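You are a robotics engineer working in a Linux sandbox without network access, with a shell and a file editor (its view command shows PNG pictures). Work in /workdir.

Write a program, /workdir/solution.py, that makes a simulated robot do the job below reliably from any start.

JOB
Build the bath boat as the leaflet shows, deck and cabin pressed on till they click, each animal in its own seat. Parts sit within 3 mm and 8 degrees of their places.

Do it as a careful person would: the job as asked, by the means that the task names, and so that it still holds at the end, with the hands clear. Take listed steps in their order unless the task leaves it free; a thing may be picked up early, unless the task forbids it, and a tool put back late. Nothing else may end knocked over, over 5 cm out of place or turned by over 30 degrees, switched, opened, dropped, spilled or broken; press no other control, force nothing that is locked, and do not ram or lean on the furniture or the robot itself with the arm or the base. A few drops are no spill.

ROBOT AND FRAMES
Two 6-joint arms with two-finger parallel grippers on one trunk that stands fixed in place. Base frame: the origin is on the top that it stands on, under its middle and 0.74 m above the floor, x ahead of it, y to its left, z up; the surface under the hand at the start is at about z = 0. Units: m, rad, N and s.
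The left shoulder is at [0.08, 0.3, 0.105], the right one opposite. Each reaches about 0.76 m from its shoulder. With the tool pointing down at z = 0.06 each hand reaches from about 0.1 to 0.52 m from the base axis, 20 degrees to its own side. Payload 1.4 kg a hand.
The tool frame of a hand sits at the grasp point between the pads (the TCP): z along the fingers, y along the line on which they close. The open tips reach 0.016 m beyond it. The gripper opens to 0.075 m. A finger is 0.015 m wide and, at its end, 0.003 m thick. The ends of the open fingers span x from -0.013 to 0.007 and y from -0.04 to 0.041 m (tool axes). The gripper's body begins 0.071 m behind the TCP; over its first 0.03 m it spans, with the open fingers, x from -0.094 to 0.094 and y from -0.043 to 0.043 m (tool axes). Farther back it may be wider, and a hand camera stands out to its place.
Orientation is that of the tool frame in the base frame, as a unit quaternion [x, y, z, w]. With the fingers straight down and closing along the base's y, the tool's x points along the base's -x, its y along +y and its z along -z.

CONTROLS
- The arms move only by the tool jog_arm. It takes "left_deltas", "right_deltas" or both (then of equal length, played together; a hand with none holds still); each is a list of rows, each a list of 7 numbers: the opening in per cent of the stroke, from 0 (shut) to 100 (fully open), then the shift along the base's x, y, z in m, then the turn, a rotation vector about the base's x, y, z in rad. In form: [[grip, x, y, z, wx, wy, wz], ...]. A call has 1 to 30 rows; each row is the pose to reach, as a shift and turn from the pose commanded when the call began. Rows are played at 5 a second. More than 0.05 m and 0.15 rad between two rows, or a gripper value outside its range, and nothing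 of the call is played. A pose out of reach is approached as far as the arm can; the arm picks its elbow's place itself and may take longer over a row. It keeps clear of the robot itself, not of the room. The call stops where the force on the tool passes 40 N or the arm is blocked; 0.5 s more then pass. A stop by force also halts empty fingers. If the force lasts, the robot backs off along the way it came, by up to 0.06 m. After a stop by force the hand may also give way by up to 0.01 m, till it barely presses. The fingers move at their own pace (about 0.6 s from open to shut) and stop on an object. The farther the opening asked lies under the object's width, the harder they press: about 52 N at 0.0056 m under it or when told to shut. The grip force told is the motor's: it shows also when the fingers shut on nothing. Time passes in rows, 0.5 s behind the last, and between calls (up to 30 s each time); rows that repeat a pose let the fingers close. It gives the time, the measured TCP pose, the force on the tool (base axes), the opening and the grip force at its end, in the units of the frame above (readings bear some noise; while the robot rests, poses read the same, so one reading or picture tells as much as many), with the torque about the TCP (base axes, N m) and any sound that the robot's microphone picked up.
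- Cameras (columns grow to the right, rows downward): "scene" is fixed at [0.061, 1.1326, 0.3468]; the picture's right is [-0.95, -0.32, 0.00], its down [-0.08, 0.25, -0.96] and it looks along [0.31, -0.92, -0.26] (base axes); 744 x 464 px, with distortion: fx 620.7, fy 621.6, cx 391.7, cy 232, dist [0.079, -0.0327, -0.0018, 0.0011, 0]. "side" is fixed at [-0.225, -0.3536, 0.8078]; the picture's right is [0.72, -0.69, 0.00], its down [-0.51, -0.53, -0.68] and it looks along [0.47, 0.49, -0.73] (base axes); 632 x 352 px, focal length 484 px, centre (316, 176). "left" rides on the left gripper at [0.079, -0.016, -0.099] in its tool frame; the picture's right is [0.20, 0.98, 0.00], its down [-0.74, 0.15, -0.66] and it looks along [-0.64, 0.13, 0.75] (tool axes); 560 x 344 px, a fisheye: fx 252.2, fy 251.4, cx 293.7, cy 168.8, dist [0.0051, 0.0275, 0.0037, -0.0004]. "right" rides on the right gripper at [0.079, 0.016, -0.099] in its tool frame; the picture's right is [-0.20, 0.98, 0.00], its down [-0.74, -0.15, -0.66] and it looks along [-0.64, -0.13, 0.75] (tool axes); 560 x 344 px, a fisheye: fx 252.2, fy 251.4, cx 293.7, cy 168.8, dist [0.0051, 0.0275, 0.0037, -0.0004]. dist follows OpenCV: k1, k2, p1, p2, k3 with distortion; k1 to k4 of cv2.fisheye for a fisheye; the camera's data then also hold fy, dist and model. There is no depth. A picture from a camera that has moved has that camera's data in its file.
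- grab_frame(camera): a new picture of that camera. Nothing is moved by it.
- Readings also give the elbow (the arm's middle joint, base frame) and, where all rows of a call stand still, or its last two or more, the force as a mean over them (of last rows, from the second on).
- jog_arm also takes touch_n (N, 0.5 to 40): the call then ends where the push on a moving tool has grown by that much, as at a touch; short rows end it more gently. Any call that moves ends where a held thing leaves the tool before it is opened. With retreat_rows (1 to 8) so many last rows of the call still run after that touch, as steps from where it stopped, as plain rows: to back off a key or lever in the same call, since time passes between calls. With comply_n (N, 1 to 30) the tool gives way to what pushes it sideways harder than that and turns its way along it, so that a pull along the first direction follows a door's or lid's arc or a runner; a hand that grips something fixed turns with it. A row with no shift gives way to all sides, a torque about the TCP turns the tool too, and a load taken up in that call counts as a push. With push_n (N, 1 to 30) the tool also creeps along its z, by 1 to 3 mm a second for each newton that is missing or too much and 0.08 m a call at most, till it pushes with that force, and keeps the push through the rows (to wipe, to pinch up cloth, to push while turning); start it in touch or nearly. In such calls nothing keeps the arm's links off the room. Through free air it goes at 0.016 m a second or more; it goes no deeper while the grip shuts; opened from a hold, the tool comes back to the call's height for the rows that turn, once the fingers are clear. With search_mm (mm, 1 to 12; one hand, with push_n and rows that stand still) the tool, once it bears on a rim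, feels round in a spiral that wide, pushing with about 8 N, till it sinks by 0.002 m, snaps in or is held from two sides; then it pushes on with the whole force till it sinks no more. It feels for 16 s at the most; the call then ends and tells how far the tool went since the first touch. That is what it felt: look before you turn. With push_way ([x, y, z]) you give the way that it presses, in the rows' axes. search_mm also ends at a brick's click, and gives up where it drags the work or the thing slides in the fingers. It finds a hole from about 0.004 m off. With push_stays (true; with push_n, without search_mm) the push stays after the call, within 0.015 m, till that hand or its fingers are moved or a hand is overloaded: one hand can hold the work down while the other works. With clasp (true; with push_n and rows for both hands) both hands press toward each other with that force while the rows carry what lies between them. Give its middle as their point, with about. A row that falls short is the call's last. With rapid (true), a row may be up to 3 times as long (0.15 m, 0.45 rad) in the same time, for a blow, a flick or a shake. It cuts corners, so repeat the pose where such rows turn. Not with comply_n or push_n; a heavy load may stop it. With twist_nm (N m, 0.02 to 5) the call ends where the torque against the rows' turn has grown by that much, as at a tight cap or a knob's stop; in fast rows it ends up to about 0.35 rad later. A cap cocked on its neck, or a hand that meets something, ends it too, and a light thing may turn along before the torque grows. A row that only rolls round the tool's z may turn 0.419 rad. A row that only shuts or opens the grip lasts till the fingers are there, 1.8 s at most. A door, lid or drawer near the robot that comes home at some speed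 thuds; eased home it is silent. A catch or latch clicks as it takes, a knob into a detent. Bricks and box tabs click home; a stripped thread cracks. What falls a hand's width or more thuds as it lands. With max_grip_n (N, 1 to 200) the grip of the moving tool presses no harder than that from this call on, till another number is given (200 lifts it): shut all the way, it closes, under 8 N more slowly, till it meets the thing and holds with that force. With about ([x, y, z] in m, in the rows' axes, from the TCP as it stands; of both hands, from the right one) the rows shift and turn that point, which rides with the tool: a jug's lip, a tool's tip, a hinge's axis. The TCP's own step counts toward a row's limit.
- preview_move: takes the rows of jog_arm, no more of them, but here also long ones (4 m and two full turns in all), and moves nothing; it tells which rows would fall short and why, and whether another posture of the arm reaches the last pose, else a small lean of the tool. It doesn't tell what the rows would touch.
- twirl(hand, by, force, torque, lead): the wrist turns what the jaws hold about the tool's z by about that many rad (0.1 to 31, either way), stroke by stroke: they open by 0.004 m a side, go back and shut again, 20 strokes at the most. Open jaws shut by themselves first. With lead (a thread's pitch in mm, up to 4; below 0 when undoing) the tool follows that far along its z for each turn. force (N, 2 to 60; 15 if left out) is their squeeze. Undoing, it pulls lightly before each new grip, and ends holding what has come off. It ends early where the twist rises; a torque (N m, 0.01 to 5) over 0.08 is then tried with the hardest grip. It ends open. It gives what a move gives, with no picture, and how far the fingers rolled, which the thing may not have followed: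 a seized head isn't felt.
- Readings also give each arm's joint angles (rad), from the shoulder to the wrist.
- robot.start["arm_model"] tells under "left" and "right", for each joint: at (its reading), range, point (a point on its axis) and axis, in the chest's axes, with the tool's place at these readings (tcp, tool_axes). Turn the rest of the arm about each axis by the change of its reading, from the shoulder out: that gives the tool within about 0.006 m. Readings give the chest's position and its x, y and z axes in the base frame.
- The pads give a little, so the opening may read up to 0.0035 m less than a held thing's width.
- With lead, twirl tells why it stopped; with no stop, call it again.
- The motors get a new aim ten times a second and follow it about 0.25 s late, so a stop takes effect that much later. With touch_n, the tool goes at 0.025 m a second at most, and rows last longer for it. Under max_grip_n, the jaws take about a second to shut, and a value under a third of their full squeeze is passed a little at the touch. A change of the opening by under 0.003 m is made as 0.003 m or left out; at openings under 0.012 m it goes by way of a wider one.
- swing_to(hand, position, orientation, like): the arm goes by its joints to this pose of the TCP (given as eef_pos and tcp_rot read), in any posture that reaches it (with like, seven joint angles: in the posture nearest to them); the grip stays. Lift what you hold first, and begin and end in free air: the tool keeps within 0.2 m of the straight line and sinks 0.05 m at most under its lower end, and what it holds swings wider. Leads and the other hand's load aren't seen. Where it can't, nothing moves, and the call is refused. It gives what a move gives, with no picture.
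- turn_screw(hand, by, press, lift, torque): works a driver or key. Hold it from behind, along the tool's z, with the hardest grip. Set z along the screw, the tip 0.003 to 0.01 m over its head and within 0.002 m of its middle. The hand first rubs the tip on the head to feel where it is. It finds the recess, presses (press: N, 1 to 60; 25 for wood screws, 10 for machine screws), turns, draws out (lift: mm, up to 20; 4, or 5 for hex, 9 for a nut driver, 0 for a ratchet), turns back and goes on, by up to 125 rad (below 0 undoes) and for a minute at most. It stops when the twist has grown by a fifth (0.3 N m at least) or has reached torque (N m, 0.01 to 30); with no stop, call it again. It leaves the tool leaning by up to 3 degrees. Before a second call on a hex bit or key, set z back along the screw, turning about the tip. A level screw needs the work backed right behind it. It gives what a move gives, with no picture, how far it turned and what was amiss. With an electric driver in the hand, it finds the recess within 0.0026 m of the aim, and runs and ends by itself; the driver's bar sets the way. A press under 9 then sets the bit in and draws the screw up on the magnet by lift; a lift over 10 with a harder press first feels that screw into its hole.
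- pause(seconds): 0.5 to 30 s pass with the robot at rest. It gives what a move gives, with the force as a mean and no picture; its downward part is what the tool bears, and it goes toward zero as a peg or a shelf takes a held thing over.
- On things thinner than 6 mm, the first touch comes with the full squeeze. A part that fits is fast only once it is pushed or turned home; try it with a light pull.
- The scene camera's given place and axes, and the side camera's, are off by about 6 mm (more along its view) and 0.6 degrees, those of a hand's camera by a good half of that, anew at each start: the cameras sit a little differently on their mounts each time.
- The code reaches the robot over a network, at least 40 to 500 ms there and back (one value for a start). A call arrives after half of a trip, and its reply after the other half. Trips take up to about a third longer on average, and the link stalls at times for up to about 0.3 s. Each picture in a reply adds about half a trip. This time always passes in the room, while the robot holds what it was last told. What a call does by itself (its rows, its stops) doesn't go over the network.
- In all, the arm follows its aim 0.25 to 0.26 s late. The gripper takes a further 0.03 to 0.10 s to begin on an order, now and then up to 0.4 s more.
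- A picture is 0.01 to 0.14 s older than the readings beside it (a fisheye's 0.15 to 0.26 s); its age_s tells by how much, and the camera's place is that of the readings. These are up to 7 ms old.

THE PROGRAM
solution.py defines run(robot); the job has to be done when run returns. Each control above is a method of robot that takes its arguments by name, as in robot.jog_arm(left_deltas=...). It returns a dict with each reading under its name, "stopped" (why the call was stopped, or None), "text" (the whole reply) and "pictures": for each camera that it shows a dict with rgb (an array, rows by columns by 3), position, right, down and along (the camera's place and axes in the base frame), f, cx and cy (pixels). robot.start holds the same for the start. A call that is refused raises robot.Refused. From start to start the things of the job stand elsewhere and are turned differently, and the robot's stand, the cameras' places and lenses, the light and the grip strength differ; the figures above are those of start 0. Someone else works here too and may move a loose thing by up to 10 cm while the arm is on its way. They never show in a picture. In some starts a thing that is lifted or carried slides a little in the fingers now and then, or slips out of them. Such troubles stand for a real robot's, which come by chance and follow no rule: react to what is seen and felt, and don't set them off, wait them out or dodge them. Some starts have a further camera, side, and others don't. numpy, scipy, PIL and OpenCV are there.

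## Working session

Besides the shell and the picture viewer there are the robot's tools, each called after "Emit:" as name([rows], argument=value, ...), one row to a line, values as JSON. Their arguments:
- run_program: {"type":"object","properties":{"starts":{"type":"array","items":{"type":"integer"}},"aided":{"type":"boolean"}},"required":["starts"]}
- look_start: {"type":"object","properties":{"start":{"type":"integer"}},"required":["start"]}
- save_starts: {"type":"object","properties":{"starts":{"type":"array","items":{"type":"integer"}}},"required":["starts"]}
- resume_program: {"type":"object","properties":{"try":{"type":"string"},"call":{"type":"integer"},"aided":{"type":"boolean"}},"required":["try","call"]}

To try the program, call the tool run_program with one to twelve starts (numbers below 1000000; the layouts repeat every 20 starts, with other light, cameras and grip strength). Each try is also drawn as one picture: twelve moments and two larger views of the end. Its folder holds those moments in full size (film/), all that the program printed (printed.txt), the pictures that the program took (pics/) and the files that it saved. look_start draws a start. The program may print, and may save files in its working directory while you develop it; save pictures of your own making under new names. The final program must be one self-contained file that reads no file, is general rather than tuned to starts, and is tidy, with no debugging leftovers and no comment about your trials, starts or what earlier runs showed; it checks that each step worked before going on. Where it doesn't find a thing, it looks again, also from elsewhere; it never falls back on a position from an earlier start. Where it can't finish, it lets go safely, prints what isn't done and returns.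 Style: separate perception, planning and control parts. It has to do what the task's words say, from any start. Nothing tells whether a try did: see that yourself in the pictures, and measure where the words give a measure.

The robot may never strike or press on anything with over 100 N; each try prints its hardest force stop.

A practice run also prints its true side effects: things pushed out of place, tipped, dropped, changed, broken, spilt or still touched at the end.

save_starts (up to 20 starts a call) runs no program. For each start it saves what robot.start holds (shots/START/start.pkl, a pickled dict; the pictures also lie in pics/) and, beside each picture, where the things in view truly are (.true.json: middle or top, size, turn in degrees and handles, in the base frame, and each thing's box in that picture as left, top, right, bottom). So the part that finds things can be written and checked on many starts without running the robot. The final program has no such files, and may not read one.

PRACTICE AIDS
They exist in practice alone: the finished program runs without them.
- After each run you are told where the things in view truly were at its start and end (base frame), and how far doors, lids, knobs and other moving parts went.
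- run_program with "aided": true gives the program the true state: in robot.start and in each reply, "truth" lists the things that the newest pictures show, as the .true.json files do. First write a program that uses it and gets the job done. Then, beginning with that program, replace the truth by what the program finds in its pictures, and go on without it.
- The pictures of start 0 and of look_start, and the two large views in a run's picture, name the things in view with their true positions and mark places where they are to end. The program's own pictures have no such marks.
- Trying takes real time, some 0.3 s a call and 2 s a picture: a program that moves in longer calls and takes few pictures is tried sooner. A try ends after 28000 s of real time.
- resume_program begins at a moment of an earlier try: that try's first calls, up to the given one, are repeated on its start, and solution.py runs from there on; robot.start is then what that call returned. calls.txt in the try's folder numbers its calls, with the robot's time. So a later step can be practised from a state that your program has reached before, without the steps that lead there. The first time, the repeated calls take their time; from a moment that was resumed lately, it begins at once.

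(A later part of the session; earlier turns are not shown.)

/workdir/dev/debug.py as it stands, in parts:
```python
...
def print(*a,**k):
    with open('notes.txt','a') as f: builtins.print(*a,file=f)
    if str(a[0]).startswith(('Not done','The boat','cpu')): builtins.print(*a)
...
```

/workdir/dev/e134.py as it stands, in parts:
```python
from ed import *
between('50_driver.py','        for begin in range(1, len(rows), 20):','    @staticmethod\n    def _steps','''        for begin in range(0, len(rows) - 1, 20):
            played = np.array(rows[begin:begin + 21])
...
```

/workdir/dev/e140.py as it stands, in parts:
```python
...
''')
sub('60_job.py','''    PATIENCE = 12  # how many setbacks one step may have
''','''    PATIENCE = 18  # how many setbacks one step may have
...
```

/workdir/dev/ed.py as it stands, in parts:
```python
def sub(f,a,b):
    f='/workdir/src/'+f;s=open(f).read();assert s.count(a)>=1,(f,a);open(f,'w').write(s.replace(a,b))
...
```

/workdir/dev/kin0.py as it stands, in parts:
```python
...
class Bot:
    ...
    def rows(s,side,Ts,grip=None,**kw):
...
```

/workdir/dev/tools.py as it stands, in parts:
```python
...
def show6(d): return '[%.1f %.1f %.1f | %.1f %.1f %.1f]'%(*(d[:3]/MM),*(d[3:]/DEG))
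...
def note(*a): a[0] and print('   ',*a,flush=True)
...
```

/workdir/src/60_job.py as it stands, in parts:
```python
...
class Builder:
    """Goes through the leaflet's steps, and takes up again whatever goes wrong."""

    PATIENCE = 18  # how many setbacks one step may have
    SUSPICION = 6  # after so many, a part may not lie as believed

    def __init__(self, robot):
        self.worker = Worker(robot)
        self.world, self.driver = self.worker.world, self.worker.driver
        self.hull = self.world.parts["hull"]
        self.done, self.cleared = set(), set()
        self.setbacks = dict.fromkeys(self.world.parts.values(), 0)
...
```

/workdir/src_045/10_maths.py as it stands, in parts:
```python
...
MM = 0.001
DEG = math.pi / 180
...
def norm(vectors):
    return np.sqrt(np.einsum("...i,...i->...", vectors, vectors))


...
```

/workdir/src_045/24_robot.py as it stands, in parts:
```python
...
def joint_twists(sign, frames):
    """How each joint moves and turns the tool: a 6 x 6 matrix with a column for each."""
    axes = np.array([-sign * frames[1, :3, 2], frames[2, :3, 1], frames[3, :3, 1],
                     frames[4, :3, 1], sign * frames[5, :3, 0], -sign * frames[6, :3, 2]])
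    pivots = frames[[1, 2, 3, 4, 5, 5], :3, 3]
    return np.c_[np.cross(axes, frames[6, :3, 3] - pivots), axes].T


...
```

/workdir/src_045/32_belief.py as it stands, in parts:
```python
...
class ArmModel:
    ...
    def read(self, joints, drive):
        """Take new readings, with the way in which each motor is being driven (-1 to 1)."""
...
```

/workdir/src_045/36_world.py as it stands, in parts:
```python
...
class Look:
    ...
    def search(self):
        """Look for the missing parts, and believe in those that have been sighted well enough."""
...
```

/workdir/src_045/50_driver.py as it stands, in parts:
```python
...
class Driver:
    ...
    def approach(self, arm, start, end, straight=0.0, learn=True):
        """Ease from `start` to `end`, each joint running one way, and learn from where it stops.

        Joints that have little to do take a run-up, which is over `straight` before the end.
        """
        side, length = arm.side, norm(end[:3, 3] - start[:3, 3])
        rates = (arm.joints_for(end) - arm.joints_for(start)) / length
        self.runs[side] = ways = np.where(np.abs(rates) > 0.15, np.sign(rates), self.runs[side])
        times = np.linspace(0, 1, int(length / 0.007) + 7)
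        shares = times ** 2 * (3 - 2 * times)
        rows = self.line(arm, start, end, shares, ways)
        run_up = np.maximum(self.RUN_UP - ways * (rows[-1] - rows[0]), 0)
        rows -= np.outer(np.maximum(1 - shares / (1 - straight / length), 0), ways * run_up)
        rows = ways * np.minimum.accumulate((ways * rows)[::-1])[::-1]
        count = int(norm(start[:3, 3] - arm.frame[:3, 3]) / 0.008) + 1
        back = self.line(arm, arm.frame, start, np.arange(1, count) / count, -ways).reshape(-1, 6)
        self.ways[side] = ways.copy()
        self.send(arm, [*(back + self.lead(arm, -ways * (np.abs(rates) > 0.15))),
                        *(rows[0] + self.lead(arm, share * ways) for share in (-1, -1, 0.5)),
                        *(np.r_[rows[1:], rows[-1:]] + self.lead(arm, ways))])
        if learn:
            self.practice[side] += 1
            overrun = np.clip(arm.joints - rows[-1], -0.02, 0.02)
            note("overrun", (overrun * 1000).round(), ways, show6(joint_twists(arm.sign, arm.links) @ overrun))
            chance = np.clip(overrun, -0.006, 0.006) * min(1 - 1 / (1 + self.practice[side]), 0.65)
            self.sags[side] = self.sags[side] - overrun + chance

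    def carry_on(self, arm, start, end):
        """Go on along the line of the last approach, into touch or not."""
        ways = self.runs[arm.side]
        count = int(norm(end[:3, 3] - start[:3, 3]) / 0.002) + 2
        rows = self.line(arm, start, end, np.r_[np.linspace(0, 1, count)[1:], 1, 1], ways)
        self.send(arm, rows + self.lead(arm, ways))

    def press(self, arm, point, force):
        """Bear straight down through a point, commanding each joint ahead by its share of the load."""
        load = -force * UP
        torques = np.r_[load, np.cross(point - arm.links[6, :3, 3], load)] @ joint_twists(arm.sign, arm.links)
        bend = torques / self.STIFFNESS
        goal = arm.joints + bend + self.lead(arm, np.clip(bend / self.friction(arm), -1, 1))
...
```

```bash
cd /workdir/dev; cat > t105.py <<'EOF'
import glob,sys,re,numpy as np
seqs=[]
for f in sorted(sum((glob.glob('/workdir/runs/%s_start*/notes.txt'%b) for b in sys.argv[1:]),[])):
    first=False;S={'l':[],'r':[]};stop=False
    for l in open(f):
        t=l.split()
        if not t: continue
        if 'stopped' in l or 'fell short' in l or 'refused' in l: stop=True
        if t[0]=='==':
            m=re.search(r' ([lr]) w\d',l);side=m and m[1];first=bool(m)
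        if l.strip().startswith('in hand'): first=True
        if t[0]=='overrun' and first:
            first=False;v=np.array([float(x) for x in re.findall(r'-?\d+\.\d*',l)]);S[side].append(v[12:18])
    for s in S:
        if len(S[s])>1: seqs.append((f.split('/')[3]+s,stop,np.array(S[s])))
W=np.array([1,1,1,3,3,3])
for stop in (False,True):
  for name,gain in [('0',lambda e:0),('.1',lambda e:.1),('.2',lambda e:.2),('.3',lambda e:.3),('dead6',lambda e:float(e>6)),('soft',lambda e:e*e/(e*e+36)),('soft8',lambda e:e*e/(e*e+64)),('soft5',lambda e:max(0,1-4/max(e,1e-9)))]:
    E=[]
    for n,s,a in seqs:
        if s!=stop: continue
        b=np.zeros(6)
        for e in a:
            r=e-b;E.append(r);b=b+gain(np.linalg.norm(r*W))*r
    E=np.array(E);print(stop,name,len(E),'rms',np.sqrt((E**2).mean(0)).round(2),'p90/97/99',np.percentile(np.linalg.norm(E*W,axis=1),[50,90,97,99]).round(1))
for n,s,a in seqs:
    if not s and np.linalg.norm(a.mean(0)*W)>3: print(n,len(a),a.mean(0).round(1),np.linalg.norm(a*W,axis=1).round().astype(int))
EOF
python3 t105.py 026 027 028 029 030 031 032 033 035 043 044 045 046
```

```text
False 0 1599 rms [1.24 1.2  1.6  0.39 0.38 0.2 ] p90/97/99 [2.3 4.  5.2 8.9]
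False .1 1599 rms [1.05 1.04 1.46 0.33 0.34 0.18] p90/97/99 [2.1 3.5 4.8 7.3]
False .2 1599 rms [1.03 1.04 1.47 0.33 0.34 0.18] p90/97/99 [2.1 3.6 4.8 7.1]
False .3 1599 rms [1.04 1.06 1.51 0.33 0.35 0.18] p90/97/99 [2.1 3.7 4.8 7. ]
False dead6 1599 rms [1.27 1.21 1.67 0.41 0.41 0.2 ] p90/97/99 [2.4 4.1 6.  8.2]
False soft 1599 rms [1.06 1.06 1.57 0.34 0.36 0.18] p90/97/99 [2.1 3.7 5.1 6.9]
False soft8 1599 rms [1.07 1.05 1.53 0.33 0.36 0.18] p90/97/99 [2.1 3.6 4.9 6.9]
False soft5 1599 rms [1.19 1.11 1.59 0.36 0.39 0.19] p90/97/99 [2.3 3.8 5.1 6.9]
True 0 383 rms [1.48 1.64 3.01 0.48 0.56 0.44] p90/97/99 [ 2.7  7.2 11.  12.5]
True .1 383 rms [1.29 1.34 2.59 0.43 0.5  0.33] p90/97/99 [ 2.4  5.6  9.5 11.9]
True .2 383 rms [1.26 1.3  2.51 0.43 0.5  0.29] p90/97/99 [ 2.4  5.4  9.  12. ]
True .3 383 rms [1.26 1.29 2.51 0.43 0.51 0.28] p90/97/99 [ 2.5  5.5  9.3 12.5]
True dead6 383 rms [1.35 1.51 2.83 0.54 0.59 0.32] p90/97/99 [ 2.6  6.3 11.7 14.1]
True soft 383 rms [1.26 1.34 2.61 0.46 0.53 0.29] p90/97/99 [ 2.4  5.7 11.1 12.6]
True soft8 383 rms [1.26 1.34 2.54 0.45 0.51 0.29] p90/97/99 [ 2.4  5.4 10.2 12.2]
True soft5 383 rms [1.36 1.4  2.57 0.46 0.52 0.3 ] p90/97/99 [ 2.6  5.5 10.2 11.7]
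026_start141l 2 [ 1.5  0.7  2.3  0.  -0.4  0.2] [4 3]
030_start179r 6 [-0.1 -2.9 -1.  -0.7  0.  -0.4] [ 4 10  9  4  2  5]
032_start163l 29 [ 2.2  0.4  4.9  0.1 -0.6 -0.1] [ 3  4  2  3  5 11 11 11  8  5  6 11  6  9  4 13 10 12  5 12 12  9 11  7
  9 13  9  5  5]
```

```bash
cd /workdir/dev; sed -n 1312,1400p ../runs/046_start243/notes.txt | cut -c1-170; cat ../src/40_room.py
```

```text
    == lion lion l w35 tilt45 r0.46 c7.4 via(0.17,-0.07)
    #1244 l t2457 0.4s fits:lio6
    overrun [ -5. -20.  -2.   6.  18. -12.] [ 1.  1. -1. -1.  1.  1.] [5.3 -0.8 8.3 | -1.1 -1.2 0.5]
    #1246 l t2461 0.1s fits:lio6
    pick error [10.1 6.9 34.7 | 1.8 1.3 0.7]
    overrun [ -2. -19.  11. -10.   3.   1.] [ 1.  1. -1. -1.  1.  1.] [0.9 0.3 5.5 | -1.0 -0.0 0.2]
    #1248 l t2464 0.4s fits:lio6
    pick error [3.7 1.1 3.5 | 0.7 0.9 0.1]
    overrun [ 1. -3. -2.  4. -1. -1.] [ 1.  1. -1. -1.  1.  1.] [-0.4 0.1 1.6 | -0.1 0.0 -0.1]
    #1250 l t2468 0.1s fits:lio5
    pick error [0.8 0.1 1.1 | 0.3 0.2 0.3]
    width 0.0305 0.035
At the lion: the fingers missed the lion.
    mishap 
    == lion lion r w24 tilt30 r0.14 c6.6 via(0.25,-0.05)
    #1262 r t2512 0.4s fits:lio6
    overrun [ 4.  3. -0. -2.  4. -1.] [-1. -1.  1. -1.  1. -1.] [-0.4 0.7 -0.3 | 0.1 -0.2 0.4]
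    #1264 r t2515 0.1s fits:lio6
    pick error [0.3 2.1 46.3 | 0.3 0.1 0.2]
At the lion: the right arm fell short.
    mishap 
    == lion lion l w35 tilt40 r0.45 c6.4 via(0.20,-0.02)
    #1275 l t2547 0.1s fits:lio6
    overrun [ -0. -20. -10.  12.  18. -11.] [ 1.  1. -1. -1.  1.  1.] [3.2 -1.4 10.4 | -1.2 -1.2 0.2]
    #1277 l t2550 0.1s fits:lio6
    pick error [9.4 4.7 35.9 | 1.4 1.2 0.7]
    overrun [ -1. -16.  12. -10.   4.   5.] [ 1.  1. -1. -1.  1.  1.] [0.8 0.4 4.0 | -0.8 0.0 0.4]
    #1279 l t2554 0.1s fits:lio6
    pick error [1.7 1.0 3.7 | 0.6 0.8 0.1]
    overrun [ -2. -11.   2.   8.   3.  -3.] [ 1.  1. -1. -1.  1.  1.] [1.7 1.3 3.2 | -0.1 -0.3 0.1]
    #1281 l t2558 0.1s fits:lio6
    pick error [0.3 1.4 3.8 | 0.4 0.2 0.1]
    overrun [ -6. -15.  10.   3.  -1.  -5.] [ 1.  1. -1. -1.  1.  1.] [2.6 2.7 2.9 | -0.2 -0.1 0.0]
    #1283 l t2562 0.1s fits:lio5
    pick error [1.5 1.7 4.5 | 0.2 0.2 0.0]
At the lion: the fingers don't get to the lion.
    mishap 
    == lion lion r w24 tilt20 r0.14 c6.6 via(0.20,-0.07)
    #1295 r t2601 0.1s fits:lio6
    overrun [ 0. -4. -5.  1.  4.  2.] [-1.  1.  1. -1.  1. -1.] [-0.4 1.4 1.5 | 0.5 0.1 -0.0]
    #1297 r t2604 0.1s fits:lio6
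    pick error [1.0 2.1 53.5 | 0.3 0.2 0.3]
At the lion: the right arm fell short.
    mishap 
    == lion lion l w35 tilt40 r0.46 c7.4 via(0.22,-0.05)
    #1309 l t2640 0.1s fits:lio6
    overrun [ -2. -20. -11.  13.  17.  -9.] [ 1.  1. -1. -1.  1.  1.] [4.0 -1.1 10.5 | -1.1 -1.1 0.4]
    #1311 l t2643 0.1s fits:lio6
    pick error [15.0 6.6 40.4 | 1.7 2.0 0.9]
    overrun [ -3. -20.  12.  -2.  -3.  -4.] [ 1.  1. -1. -1.  1.  1.] [1.2 2.2 4.6 | -0.6 0.0 -0.1]
    #1313 l t2647 0.1s fits:lio6
    pick error [3.3 0.5 6.8 | 0.3 1.0 0.1]
    overrun [ -2. -12.   3.   6.   1.  -3.] [ 1.  1. -1. -1.  1.  1.] [0.9 1.5 3.6 | -0.2 -0.1 -0.0]
    #1315 l t2650 0.1s fits:lio6
    pick error [0.9 0.6 3.8 | 0.2 0.3 0.1]
    overrun [ -2. -11.   1.  12.   1.  -3.] [ 1.  1. -1. -1.  1.  1.] [1.4 2.2 2.9 | 0.1 -0.2 0.0]
    #1317 l t2654 0.1s fits:lio5
    pick error [0.5 0.8 3.9 | 0.2 0.0 0.1]
At the lion: the fingers don't get to the lion.
    mishap 
    == lion lion r w35 tilt0 r0.15 c7.4 via(0.25,-0.05)
    #1327 r t2681 0.4s fits:lio5,gir5,lea2
    overrun [ 5. -1. -8. -2. 10. 10.] [ 1.  1.  1. -1.  1.  1.] [0.6 2.6 1.6 | 0.6 -0.6 -0.2]
    #1329 r t2684 0.1s fits:lio5,gir5,lea3
    pick error [3.3 0.9 36.7 | 0.2 0.7 0.1]
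At the lion: the right arm fell short.
    mishap 
    == lion lion l w35 tilt40 r0.46 c8.1 via(0.25,-0.05)
    #1340 l t2712 0.1s fits:lio7
    overrun [ -6. -20.  -8.  20.  14.  -9.] [ 1.  1. -1. -1.  1.  1.] [5.0 1.2 8.6 | -0.6 -0.9 0.5]
    #1342 l t2716 0.1s fits:lio6
    pick error [12.7 6.4 42.9 | 1.6 1.8 0.7]
    overrun [ -5. -20.   8.   8.  -1. -12.] [ 1.  1. -1. -1.  1.  1.] [2.6 2.7 5.1 | -0.4 -0.4 -0.3]
    #1344 l t2720 0.1s fits:lio6
    pick error [6.0 2.0 11.2 | 0.5 1.3 0.7]
    overrun [ -1. -20.   7.  -2.   4.   1.] [ 1.  1. -1. -1.  1.  1.] [0.8 0.6 6.4 | -0.9 -0.1 0.2]
    #1346 l t2723 0.1s fits:lio6
    pick error [3.7 0.5 6.0 | 0.7 0.9 0.0]
    overrun [ -1. -10.   7.   0.   6.   3.] [ 1.  1. -1. -1.  1.  1.] [1.1 1.7 1.6 | -0.1 -0.2 0.4]
    #1348 l t2727 0.1s fits:lio5
    pick error [0.9 0.6 2.5 | 0.4 0.2 0.2]
    width 0.0304 0.035
At the lion: the fingers missed the lion.
    mishap 
    == lion lion r w24 tilt10 r0.14 c8.5 via(0.25,-0.05)
    #1361 r t2764 0.2s fits:lio6
    overrun [-11.  -1. -13.   3.  -3.  -7.] [-1.  1.  1. -1.  1. -1.] [-0.3 3.0 2.7 | 0.4 0.4 -0.2]
    #1363 r t2767 0.1s fits:lio6
    pick error [1.1 4.0 52.9 | 0.2 0.5 0.5]
# ======================================================================================
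# Planning: clearance and paths
# ======================================================================================


def probes_on(mesh, spacing, margin, chosen=lambda points: slice(None)):
    """Small balls (x, y, z, radius) that cover a mesh. Spacing and margin are in mm."""
    points = mesh.skin(spacing * MM / 2)
    points = thinned(points[chosen(points)], spacing * MM)
    return np.c_[points, np.full(len(points), margin * MM)]


def beads(start, end, radius):
    count = int(norm(np.subtract(end, start)) / radius) + 2
    return np.c_[np.linspace(start, end, count), np.full(count, radius)] * MM


LINK_PROBES = {2: beads((0, 0, 60), (0, 0, 264), 58),
               3: np.r_[beads((0, 0, 10), (20, 0, 50), 62), beads((70, 0, 60), (245, 0, 60), 52)],
               4: np.r_[beads((0, 0, 0), (0, 0, -70), 54), beads((40, 0, -74), (85, 0, -74), 50)]}
FINGER_PROBES = [np.r_[probes_on(mesh, 3, 0, lambda points: points[:, 2] > 0),
                       probes_on(mesh, 6, 1, lambda points: np.abs(points[:, 2] + 0.013) < 0.013),
                       probes_on(mesh, 11, 3, lambda points: points[:, 2] < -0.026)] for mesh in FINGERS]
PALM_PROBES = probes_on(PALM, 22, 7)
TALLEST_PART = 0.075
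TIGHT, AMPLE = 1 * MM, 4 * MM  # the least gap that a hand may leave, and one that is enough
JOINT_PACE = np.array([0.4, 0.4, 0.3, 0.2, 0.17, 0.08])  # about how far (m) each joint moves the hand


def finger_probes(width):
    return np.concatenate([probes + [0, sign * width / 2, 0, 0] for probes, sign in zip(FINGER_PROBES, BOTH)])


def camera_probes(sign):
    return beads((-10, -16 * sign, -112), (87, -16 * sign, -108), 19)


@functools.lru_cache(32)
def load_probes(mesh):
    return probes_on(mesh, 3 + mesh.radius / MM / 15, 1)


def gaps_to(mesh, frame, points, radii, within=0.03):
    """For each set of balls, the least gap to a body, which may have a frame for each set."""
    centre = carry(frame, mesh.middle[None])
    near = norm(points - centre) < mesh.radius + radii + within
    gaps = np.full(near.shape, within)
    if near.any():
        back = invert(frame)
        local = carry(back, points[near]) if frame.ndim == 2 else carry(back, points)[near]
        gaps[near] = mesh.distance(local) - np.broadcast_to(radii, near.shape)[near]
    return np.minimum(gaps.min(-1), within)


def guarded(gaps, margin, least=None):
    """Gaps less a margin, into which they may reach down to `least`: within it they count for little."""
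    least = margin / 5 if least is None else least
    return np.maximum(gaps - margin, np.minimum((gaps - least) / ((margin - least) / AMPLE + 1), AMPLE))


class Room:
    """What one arm has to keep clear of, with its fingers open by `width` and perhaps a load."""

    def __init__(self, world, arm, width, load=None, without=()):
        self.arm, self.world = arm, world
        self.hand = np.r_[finger_probes(width), PALM_PROBES, camera_probes(arm.sign)]
        if load is not None:
            mesh, in_tool = load
            self.hand = np.r_[self.hand, np.c_[carry(in_tool, load_probes(mesh)[:, :3]), load_probes(mesh)[:, 3]]]
        self.bodies = [(thing.mesh, thing.frame, 0.025 * (thing is world.leaflet))
                       for thing in world.things if thing not in without and thing.root.parent is not arm]
        self.bodies += [(guess.mesh, guess.frame, 0.005) for guess in world.guesses if guess.evidence > 0.8
                        and all(norm(guess.frame[:2, 3] - thing.frame[:2, 3]) > 0.03 for thing in world.things)]
        self.bodies += [(POST, np.eye(4), 0.02)]
        for other in world.arms.values():
            if other in without:
                self.bodies += [(SHOULDER_SPACE, other.links[0], 0.015)] * (other is not arm)
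            elif other is not arm:
                self.avoid(other.links)

    @classmethod
    def as_it_is(cls, world, arm):
        return cls(world, arm, arm.width, arm.held and (world.whole_mesh(arm.held), arm.held.local))

    def avoid(self, links):
        """Keep clear of the other arm with its links at these frames."""
        self.bodies += [(mesh, frame, 0.025) for mesh, frame in zip(LINKS, links)] + [(HAND_SPACE, links[6], 0.015)]

    def clearance(self, joints):
        """The least gap, up to 3 cm, between the arm and all else for each row of joint readings."""
        return np.concatenate([self._clearance(joints[k:k + 200]) for k in range(0, len(joints), 200)] or [[]])

    def _clearance(self, joints):
        links = self.arm.links_at(joints)
        hand = carry(links[:, 6], self.hand[:, :3])
        points = np.concatenate([hand] + [carry(links[:, k], probes[:, :3])
                                          for k, probes in LINK_PROBES.items()], 1)
        radii = np.concatenate([self.hand, *LINK_PROBES.values()])[:, 3]
        gaps = [np.min(points[..., 2] - radii, 1), guarded(np.min(self.world.before_wall(points) - radii, 1), 0.02)]
        low, high = points.min((0, 1)) - 0.12, points.max((0, 1)) + 0.12
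        for mesh, frame, margin in self.bodies:
            middle = carry(frame, mesh.middle)
            if norm(middle - np.clip(middle, low, high)) < mesh.radius:
                gaps.append(guarded(gaps_to(mesh, frame, points, radii, 0.03 + margin), margin))
        return np.min(gaps + self._own_gaps(joints), 0)

    def _own_gaps(self, joints):
        """The gaps that the robot itself insists on. It goes by its readings."""
        links, probes = link_frames(self.arm.sign, joints), self.hand[self.hand[:, 2] > -0.13]
        hand = carry(links[:, 6], probes[:, :3])

        def gaps(mesh, frame):
            return gaps_to(mesh, frame, hand, probes[:, 3], 0.05)

        return [*(guarded(gaps(FOOT_SPACE, foot_of(sign)), 0.022, -0.006) for sign in BOTH),
                *(guarded(gaps(LINKS[k], links[:, k]), 0.015, -0.008) for k in (1, 2)),
                gaps(LINKS[3], links[:, 3])]

    def heights(self, joints):
        tools = self.arm.links_at(joints)[:, 6]
        return np.min(tools[:, 2, :3] @ self.hand[:, :3].T, 1) + tools[:, 2, 3]

    def way_out(self, tool, way, gap):
        """How far the tool has to go one way from a pose to have that much room, or the most."""
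        distances = np.arange(0, 0.09, 0.003)
        joints = self.arm.joints_for(pose(tool[:3, :3], tool[:3, 3] + np.outer(distances, way)))
        gaps = self.clearance(joints[np.logical_and.accumulate(np.isfinite(joints[:, 0]))])
        return distances[np.argmax(np.minimum(gaps, gap))] if len(gaps) else 0.0

    def route(self, start, goal, floor, margin):
        """Waypoints of a short path that keeps away from things and soon gets above `floor`, or None."""
        ends = np.array([start, goal])
        gaps, heights = np.minimum(self.clearance(ends), margin), self.heights(ends) - 0.01
        if gaps[1] < -1 * MM:
            return None
        gaps -= np.clip(0.4 * np.abs(gaps), 0.6 * MM, 3 * MM)

        def passable(joints):
            away = norm((joints[:, None] - ends) * JOINT_PACE)
            return ((self.heights(joints) > np.minimum(floor, np.min(heights + 0.4 * away, 1)))
                    & (self.clearance(joints) > np.minimum(margin, np.min(gaps + 7.5 * margin * away, 1))))

        nodes = np.r_[ends, detours(start, goal)]
        nodes = nodes[passable(nodes)]
        lengths = norm((nodes[:, None] - nodes) * JOINT_PACE) + 0.01
        checked = np.zeros(lengths.shape, bool)
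        for _ in range(400):
            before = dijkstra(lengths, indices=1, return_predecessors=True)[1]
            if before[0] < 0:
                return None
            path = [0]
            while path[-1] != 1:
                path.append(before[path[-1]])
            leg = next((leg for leg in zip(path, path[1:]) if not checked[leg]), None)
            if leg is None:
                return nodes[path]
            checked[leg] = checked[leg[::-1]] = True
            way = np.linspace(*nodes[list(leg)], int(norm((nodes[leg[0]] - nodes[leg[1]]) * JOINT_PACE) / 0.01) + 2)
            blocked = way[~passable(way)]
            if len(blocked):
                lengths += 0.05 * ~checked * (lengths > 0) * (legs_miss(nodes, blocked[len(blocked) // 2]) < 0.05)
                lengths[leg] = lengths[leg[::-1]] = 0
        return None


def legs_miss(nodes, posture):
    """By how much the straight way between each two nodes misses a posture."""
    starts, ways = (nodes - posture) * JOINT_PACE, (nodes[:, None] - nodes) * JOINT_PACE
    shares = np.clip(-np.sum(starts * ways, -1) / (norm(ways) ** 2 + 1e-12), 0, 1)
    return norm(starts + shares[..., None] * ways)


def detours(start, goal, count=70):
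    """Postures to go by: along the straight way, but raised, drawn in or turned."""
    share = np.clip(RANDOM.uniform(-0.5, 1.5, (count, 1)), 0, 1)
    size = np.linspace(0.1, 1, count)[:, None]
    raised = RANDOM.random((count, 1)) * [0, -0.5, -0.5, 0.7, 0, 0]
    drawn_in = RANDOM.random((count, 1)) ** 2 * [0, -1, 1, 0, 0, 0]
    turned = RANDOM.standard_normal((count, 6)) * [0.15, 0, 0, 0.25, 0.2, 0.5] * size
    return np.clip(start + share * (goal - start) + size * (raised + drawn_in + turned), SAFE_LOW, SAFE_HIGH)
```

```bash
cd /workdir/dev; cat > e141.py <<'EOF'
from ed import *
sub('50_driver.py','''        if learn:
            self.practice[side] += 1
            overrun = np.clip(arm.joints - rows[-1], -0.02, 0.02)
            note("overrun", (overrun * 1000).round(), ways, show6(joint_twists(arm.sign, arm.links) @ overrun))
            chance = np.clip(overrun, -0.006, 0.006) * min(1 - 1 / (1 + self.practice[side]), 0.65)
            self.sags[side] = self.sags[side] - overrun + chance
''','''        if learn:
            note("overrun", ((arm.joints - rows[-1]) * 1000).round(), ways, show6(joint_twists(arm.sign, arm.links) @ (arm.joints - rows[-1])))
            self._learn(arm, arm.joints - rows[-1])

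    def _learn(self, arm, overrun):
        """Share an overrun out between the commands having drifted, the sag in this posture, and chance.

        Rows are relative, so what is lost of a move stays lost. That shows where a travel ends, in free air.
        """
        side = arm.side
        if not self.practice[side]:
            size = norm(joint_twists(arm.sign, arm.links) @ overrun / np.repeat([8 * MM, 2.7 * DEG], 3))
            drift = overrun * (size ** 2 + 0.15) / (size ** 2 + 1)
            self.commands[side], overrun = self.commands[side] + drift, overrun - drift
            self.world.read(self.reply, self.commands)
        self.practice[side] += 1
        chance = np.clip(overrun, -0.006, 0.006) * min(1 - 1 / (1 + self.practice[side]), 0.65)
        self.sags[side] = self.sags[side] - np.clip(overrun, -0.02, 0.02) + chance
''')
sub('60_job.py','PATIENCE = 18','PATIENCE = 24')
EOF
PYTHONPATH=. python3 e141.py; python3 build.py; grep -n "travel(\|\.reach(\|approach(" ../src/52_skills.py
```

```text
3541 lines
31:            if self.driver.travel(arm, joints, SAFE_HEIGHT):
57:            if self.driver.travel(arm, joints, floor):
71:        if not self.driver.travel(arm, goal, floor):
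106:        self.reach(arm, tool(depth + 2 * STANDOFF), TALLEST_PART + 0.01)
112:            driver.approach(arm, tool(max(back, depth) + STANDOFF), tool(back), max(depth + 3 * MM - back, 0))
166:        self.reach(arm, tool(2 * LIFT), 0)
168:        driver.approach(arm, tool(2 * LIFT), tool(LIFT))
169:        driver.approach(arm, tool(LIFT), tool(0), learn=False)
214:        self.driver.approach(arm, self.tool(self.clear + LIFT), self.tool(self.clear))
229:        self.worker.reach(self.arm, over, 0)
234:            if self.driver.travel(self.arm, joints, 0) and self.worker.sight(self.arm, self.boat):
235:                return self.worker.reach(self.arm, self.tool(self.clear + LIFT), 0)
238:    def _approach(self, height, learn):
239:        self.driver.approach(self.arm, self.tool(self.clear + LIFT), self.tool(height), self.clear - height, learn)
253:            self._approach(self.entry + 3 * MM, learn=True)
262:        self._approach(self.entry - 1 * MM, learn=False)
```

Emit:
run_program(starts=[243,263,283,246,247], aided=true)

```text
start 243: the program ran to its end; ended at 1168 s after 620 calls; force stops 0; side effects: none; picture: runs/047_start243/film.png
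truly, at the start (base frame, m): boat hull middle [0.394, 0.159, 0.02], turned -135.0 degrees; ballast weight middle [0.337, -0.009, 0.008], turned 22.0 degrees; paddle wheel middle [0.412, 0.343, 0.022], turned 143.0 degrees; wheel hood middle [0.216, -0.045, 0.008], turned 22.0 degrees; cabin roof middle [0.303, 0.27, 0.012], turned 108.0 degrees; boat funnel middle [0.464, 0.008, 0.017], turned -88.0 degrees; boat funnel middle [0.421, 0.031, 0.017], turned 15.0 degrees; flag mast middle [0.217, 0.111, 0.034], turned -112.0 degrees; toy lifebuoy middle [0.589, 0.392, 0.005], turned -26.0 degrees; toy lion middle [0.029, -0.161, 0.026], turned -112.0 degrees; toy giraffe middle [0.288, -0.158, 0.035], turned -113.0 degrees; toy fox middle [0.23, 0.232, 0.027], turned -176.0 degrees; boat deck middle [0.613, 0.209, 0.013], turned -135.0 degrees; boat cabin middle [0.125, 0.1, 0.017], turned 1.0 degrees; boat leaflet middle [0.601, -0.033, 0.133], turned -135.0 degrees
truly, at the end (base frame, m): boat hull middle [0.397, 0.154, 0.02], turned -134.0 degrees; ballast weight middle [0.389, 0.146, 0.012], turned 45.0 degrees; paddle wheel middle [0.472, 0.231, 0.03], turned -134.0 degrees; wheel hood middle [0.47, 0.232, 0.053], turned 46.0 degrees; cabin roof middle [0.423, 0.183, 0.085], turned -134.0 degrees; boat funnel middle [0.408, 0.167, 0.102], turned -70.0 degrees; boat funnel middle [0.438, 0.199, 0.102], turned 21.0 degrees; flag mast middle [0.429, 0.189, 0.119], turned -134.0 degrees; toy lifebuoy middle [0.323, 0.078, 0.05], turned -74.0 degrees; toy lion middle [0.353, 0.108, 0.071], turned -135.0 degrees; toy giraffe middle [0.395, 0.122, 0.08], turned -134.0 degrees; toy fox middle [0.364, 0.151, 0.072], turned -132.0 degrees; boat deck middle [0.397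, 0.155, 0.048], turned -134.0 degrees; boat cabin middle [0.423, 0.182, 0.062], turned 46.0 degrees
The boat is built.
cpu 225 calls 620 rss 502

start 263: the program ran to its end; ended at 1582 s after 714 calls; force stops 1, the hardest at 40 N; side effects: none; picture: runs/047_start263/film.png
truly, at the start (base frame, m): boat hull middle [0.394, 0.159, 0.02], turned -135.0 degrees; ballast weight middle [0.337, -0.009, 0.008], turned 22.0 degrees; paddle wheel middle [0.412, 0.343, 0.022], turned 143.0 degrees; wheel hood middle [0.216, -0.045, 0.008], turned 22.0 degrees; cabin roof middle [0.303, 0.27, 0.012], turned 108.0 degrees; boat funnel middle [0.464, 0.008, 0.017], turned -88.0 degrees; boat funnel middle [0.421, 0.031, 0.017], turned 15.0 degrees; flag mast middle [0.217, 0.111, 0.034], turned -112.0 degrees; toy lifebuoy middle [0.589, 0.392, 0.005], turned -26.0 degrees; toy lion middle [0.029, -0.161, 0.026], turned -112.0 degrees; toy giraffe middle [0.288, -0.158, 0.035], turned -113.0 degrees; toy fox middle [0.23, 0.232, 0.027], turned -176.0 degrees; boat deck middle [0.613, 0.209, 0.013], turned -135.0 degrees; boat cabin middle [0.125, 0.1, 0.017], turned 1.0 degrees; boat leaflet middle [0.601, -0.033, 0.133], turned -135.0 degrees
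truly, at the end (base frame, m): boat hull middle [0.396, 0.159, 0.02], turned -135.0 degrees; ballast weight middle [0.388, 0.151, 0.012], turned 45.0 degrees; paddle wheel middle [0.472, 0.235, 0.03], turned 45.0 degrees; wheel hood middle [0.471, 0.235, 0.053], turned 45.0 degrees; cabin roof middle [0.423, 0.187, 0.085], turned -135.0 degrees; boat funnel middle [0.408, 0.171, 0.102], turned -80.0 degrees; boat funnel middle [0.439, 0.202, 0.102], turned 36.0 degrees; flag mast middle [0.429, 0.193, 0.119], turned -135.0 degrees; toy lifebuoy middle [0.321, 0.084, 0.05], turned -76.0 degrees; toy lion middle [0.351, 0.115, 0.071], turned -135.0 degrees; toy giraffe middle [0.394, 0.127, 0.08], turned -135.0 degrees; toy fox middle [0.363, 0.156, 0.072], turned -132.0 degrees; boat deck middle [0.396, 0.159, 0.048], turned -135.0 degrees; boat cabin middle [0.423, 0.186, 0.062], turned 45.0 degrees
The boat is built.
cpu 331 calls 714 rss 448

start 283: the program ran to its end; ended at 1025 s after 497 calls; force stops 0; side effects: none; picture: runs/047_start283/film.png
truly, at the start (base frame, m): boat hull middle [0.394, 0.159, 0.02], turned -135.0 degrees; ballast weight middle [0.337, -0.009, 0.008], turned 22.0 degrees; paddle wheel middle [0.412, 0.343, 0.022], turned 143.0 degrees; wheel hood middle [0.216, -0.045, 0.008], turned 22.0 degrees; cabin roof middle [0.303, 0.27, 0.012], turned 108.0 degrees; boat funnel middle [0.464, 0.008, 0.017], turned -88.0 degrees; boat funnel middle [0.421, 0.031, 0.017], turned 15.0 degrees; flag mast middle [0.217, 0.111, 0.034], turned -112.0 degrees; toy lifebuoy middle [0.589, 0.392, 0.005], turned -26.0 degrees; toy lion middle [0.029, -0.161, 0.026], turned -112.0 degrees; toy giraffe middle [0.288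, -0.158, 0.035], turned -113.0 degrees; toy fox middle [0.23, 0.232, 0.027], turned -176.0 degrees; boat deck middle [0.613, 0.209, 0.013], turned -135.0 degrees; boat cabin middle [0.125, 0.1, 0.017], turned 1.0 degrees; boat leaflet middle [0.601, -0.033, 0.133], turned -135.0 degrees
truly, at the end (base frame, m): boat hull middle [0.393, 0.159, 0.02], turned -135.0 degrees; paddle wheel middle [0.47, 0.233, 0.03], turned -135.0 degrees; wheel hood middle [0.469, 0.234, 0.053], turned 45.0 degrees; cabin roof middle [0.421, 0.186, 0.085], turned -135.0 degrees; boat funnel middle [0.405, 0.17, 0.102], turned -75.0 degrees; boat funnel middle [0.436, 0.201, 0.102], turned 35.0 degrees; flag mast middle [0.426, 0.192, 0.119], turned -135.0 degrees; toy lion middle [0.349, 0.114, 0.071], turned -135.0 degrees; toy giraffe middle [0.391, 0.127, 0.08], turned -135.0 degrees; toy fox middle [0.361, 0.156, 0.072], turned -133.0 degrees; boat deck middle [0.394, 0.159, 0.048], turned -135.0 degrees; boat cabin middle [0.421, 0.186, 0.062], turned 45.0 degrees
The boat is built.
cpu 214 calls 497 rss 372

start 246: the program ran to its end; ended at 1001 s after 493 calls; force stops 0; side effects: none; picture: runs/047_start246/film.png
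truly, at the start (base frame, m): boat hull middle [0.388, 0.095, 0.02], turned -132.0 degrees; ballast weight middle [0.379, -0.083, 0.008], turned 61.0 degrees; paddle wheel middle [0.576, 0.277, 0.022], turned -117.0 degrees; wheel hood middle [0.168, -0.061, 0.008], turned 144.0 degrees; cabin roof middle [0.58, 0.43, 0.012], turned -65.0 degrees; boat funnel middle [0.361, -0.161, 0.017], turned -152.0 degrees; boat funnel middle [0.254, -0.244, 0.017], turned -51.0 degrees; flag mast middle [0.461, -0.009, 0.034], turned 168.0 degrees; toy lifebuoy middle [0.282, -0.1, 0.005], turned 58.0 degrees; toy lion middle [0.292, 0.137, 0.026], turned 68.0 degrees; toy giraffe middle [0.319, -0.246, 0.035], turned -78.0 degrees; toy fox middle [0.401, -0.282, 0.027], turned 40.0 degrees; boat deck middle [0.613, 0.138, 0.013], turned -135.0 degrees; boat cabin middle [0.136, 0.133, 0.017], turned 173.0 degrees; boat leaflet middle [0.591, -0.121, 0.133], turned -137.0 degrees
truly, at the end (base frame, m): boat hull middle [0.335, 0.319, 0.02], turned 135.0 degrees; ballast weight middle [0.328, 0.327, 0.012], turned 135.0 degrees; paddle wheel middle [0.411, 0.243, 0.03], turned 135.0 degrees; wheel hood middle [0.41, 0.243, 0.053], turned -45.0 degrees; cabin roof middle [0.362, 0.292, 0.085], turned -44.0 degrees; boat funnel middle [0.347, 0.308, 0.102], turned -103.0 degrees; boat funnel middle [0.378, 0.277, 0.102], turned -1.0 degrees; flag mast middle [0.367, 0.287, 0.119], turned 135.0 degrees; toy lifebuoy middle [0.259, 0.394, 0.05], turned 135.0 degrees; toy lion middle [0.289, 0.364, 0.071], turned 137.0 degrees; toy giraffe middle [0.303, 0.321, 0.08], turned 135.0 degrees; toy fox middle [0.333, 0.352, 0.072], turned 133.0 degrees; boat deck middle [0.335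, 0.319, 0.048], turned 135.0 degrees; boat cabin middle [0.362, 0.292, 0.062], turned 135.0 degrees; boat leaflet middle [0.591, -0.121, 0.133], turned -137.0 degrees
The boat is built.
cpu 167 calls 493 rss 374

start 247: the program ran to its end; ended at 1076 s after 533 calls; force stops 0; side effects: none; picture: runs/047_start247/film.png
truly, at the start (base frame, m): boat hull middle [0.382, 0.068, 0.02], turned -136.0 degrees; ballast weight middle [0.401, -0.045, 0.008], turned -52.0 degrees; paddle wheel middle [0.249, 0.118, 0.022], turned 145.0 degrees; wheel hood middle [0.324, -0.141, 0.008], turned -139.0 degrees; cabin roof middle [0.586, 0.373, 0.012], turned -179.0 degrees; boat funnel middle [0.088, 0.025, 0.017], turned -87.0 degrees; boat funnel middle [0.498, 0.184, 0.017], turned 159.0 degrees; flag mast middle [0.153, -0.11, 0.034], turned -50.0 degrees; toy lifebuoy middle [0.487, 0.323, 0.005], turned 135.0 degrees; toy lion middle [0.212, -0.068, 0.026], turned -69.0 degrees; toy giraffe middle [0.143, 0.225, 0.035], turned -152.0 degrees; toy fox middle [0.08, -0.039, 0.027], turned -71.0 degrees; boat deck middle [0.558, 0.065, 0.013], turned -139.0 degrees; boat cabin middle [-0.078, -0.114, 0.017], turned -170.0 degrees; boat leaflet middle [0.603, -0.135, 0.133], turned -136.0 degrees
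truly, at the end (base frame, m): boat hull middle [0.321, 0.25, 0.02], turned -60.0 degrees; ballast weight middle [0.326, 0.241, 0.012], turned -60.0 degrees; paddle wheel middle [0.266, 0.343, 0.03], turned 120.0 degrees; wheel hood middle [0.267, 0.343, 0.053], turned -60.0 degrees; cabin roof middle [0.301, 0.283, 0.085], turned 120.0 degrees; boat funnel middle [0.313, 0.264, 0.102], turned 53.0 degrees; boat funnel middle [0.29, 0.302, 0.102], turned -179.0 degrees; flag mast middle [0.297, 0.291, 0.119], turned -60.0 degrees; toy lifebuoy middle [0.374, 0.158, 0.05], turned 75.0 degrees; toy lion middle [0.353, 0.196, 0.071], turned -60.0 degrees; toy giraffe middle [0.351, 0.241, 0.08], turned -61.0 degrees; toy fox middle [0.314, 0.219, 0.072], turned -60.0 degrees; boat deck middle [0.32, 0.251, 0.048], turned -60.0 degrees; boat cabin middle [0.301, 0.284, 0.062], turned 120.0 degrees; boat leaflet middle [0.603, -0.135, 0.133], turned -136.0 degrees
The boat is built.
cpu 183 calls 533 rss 410
```

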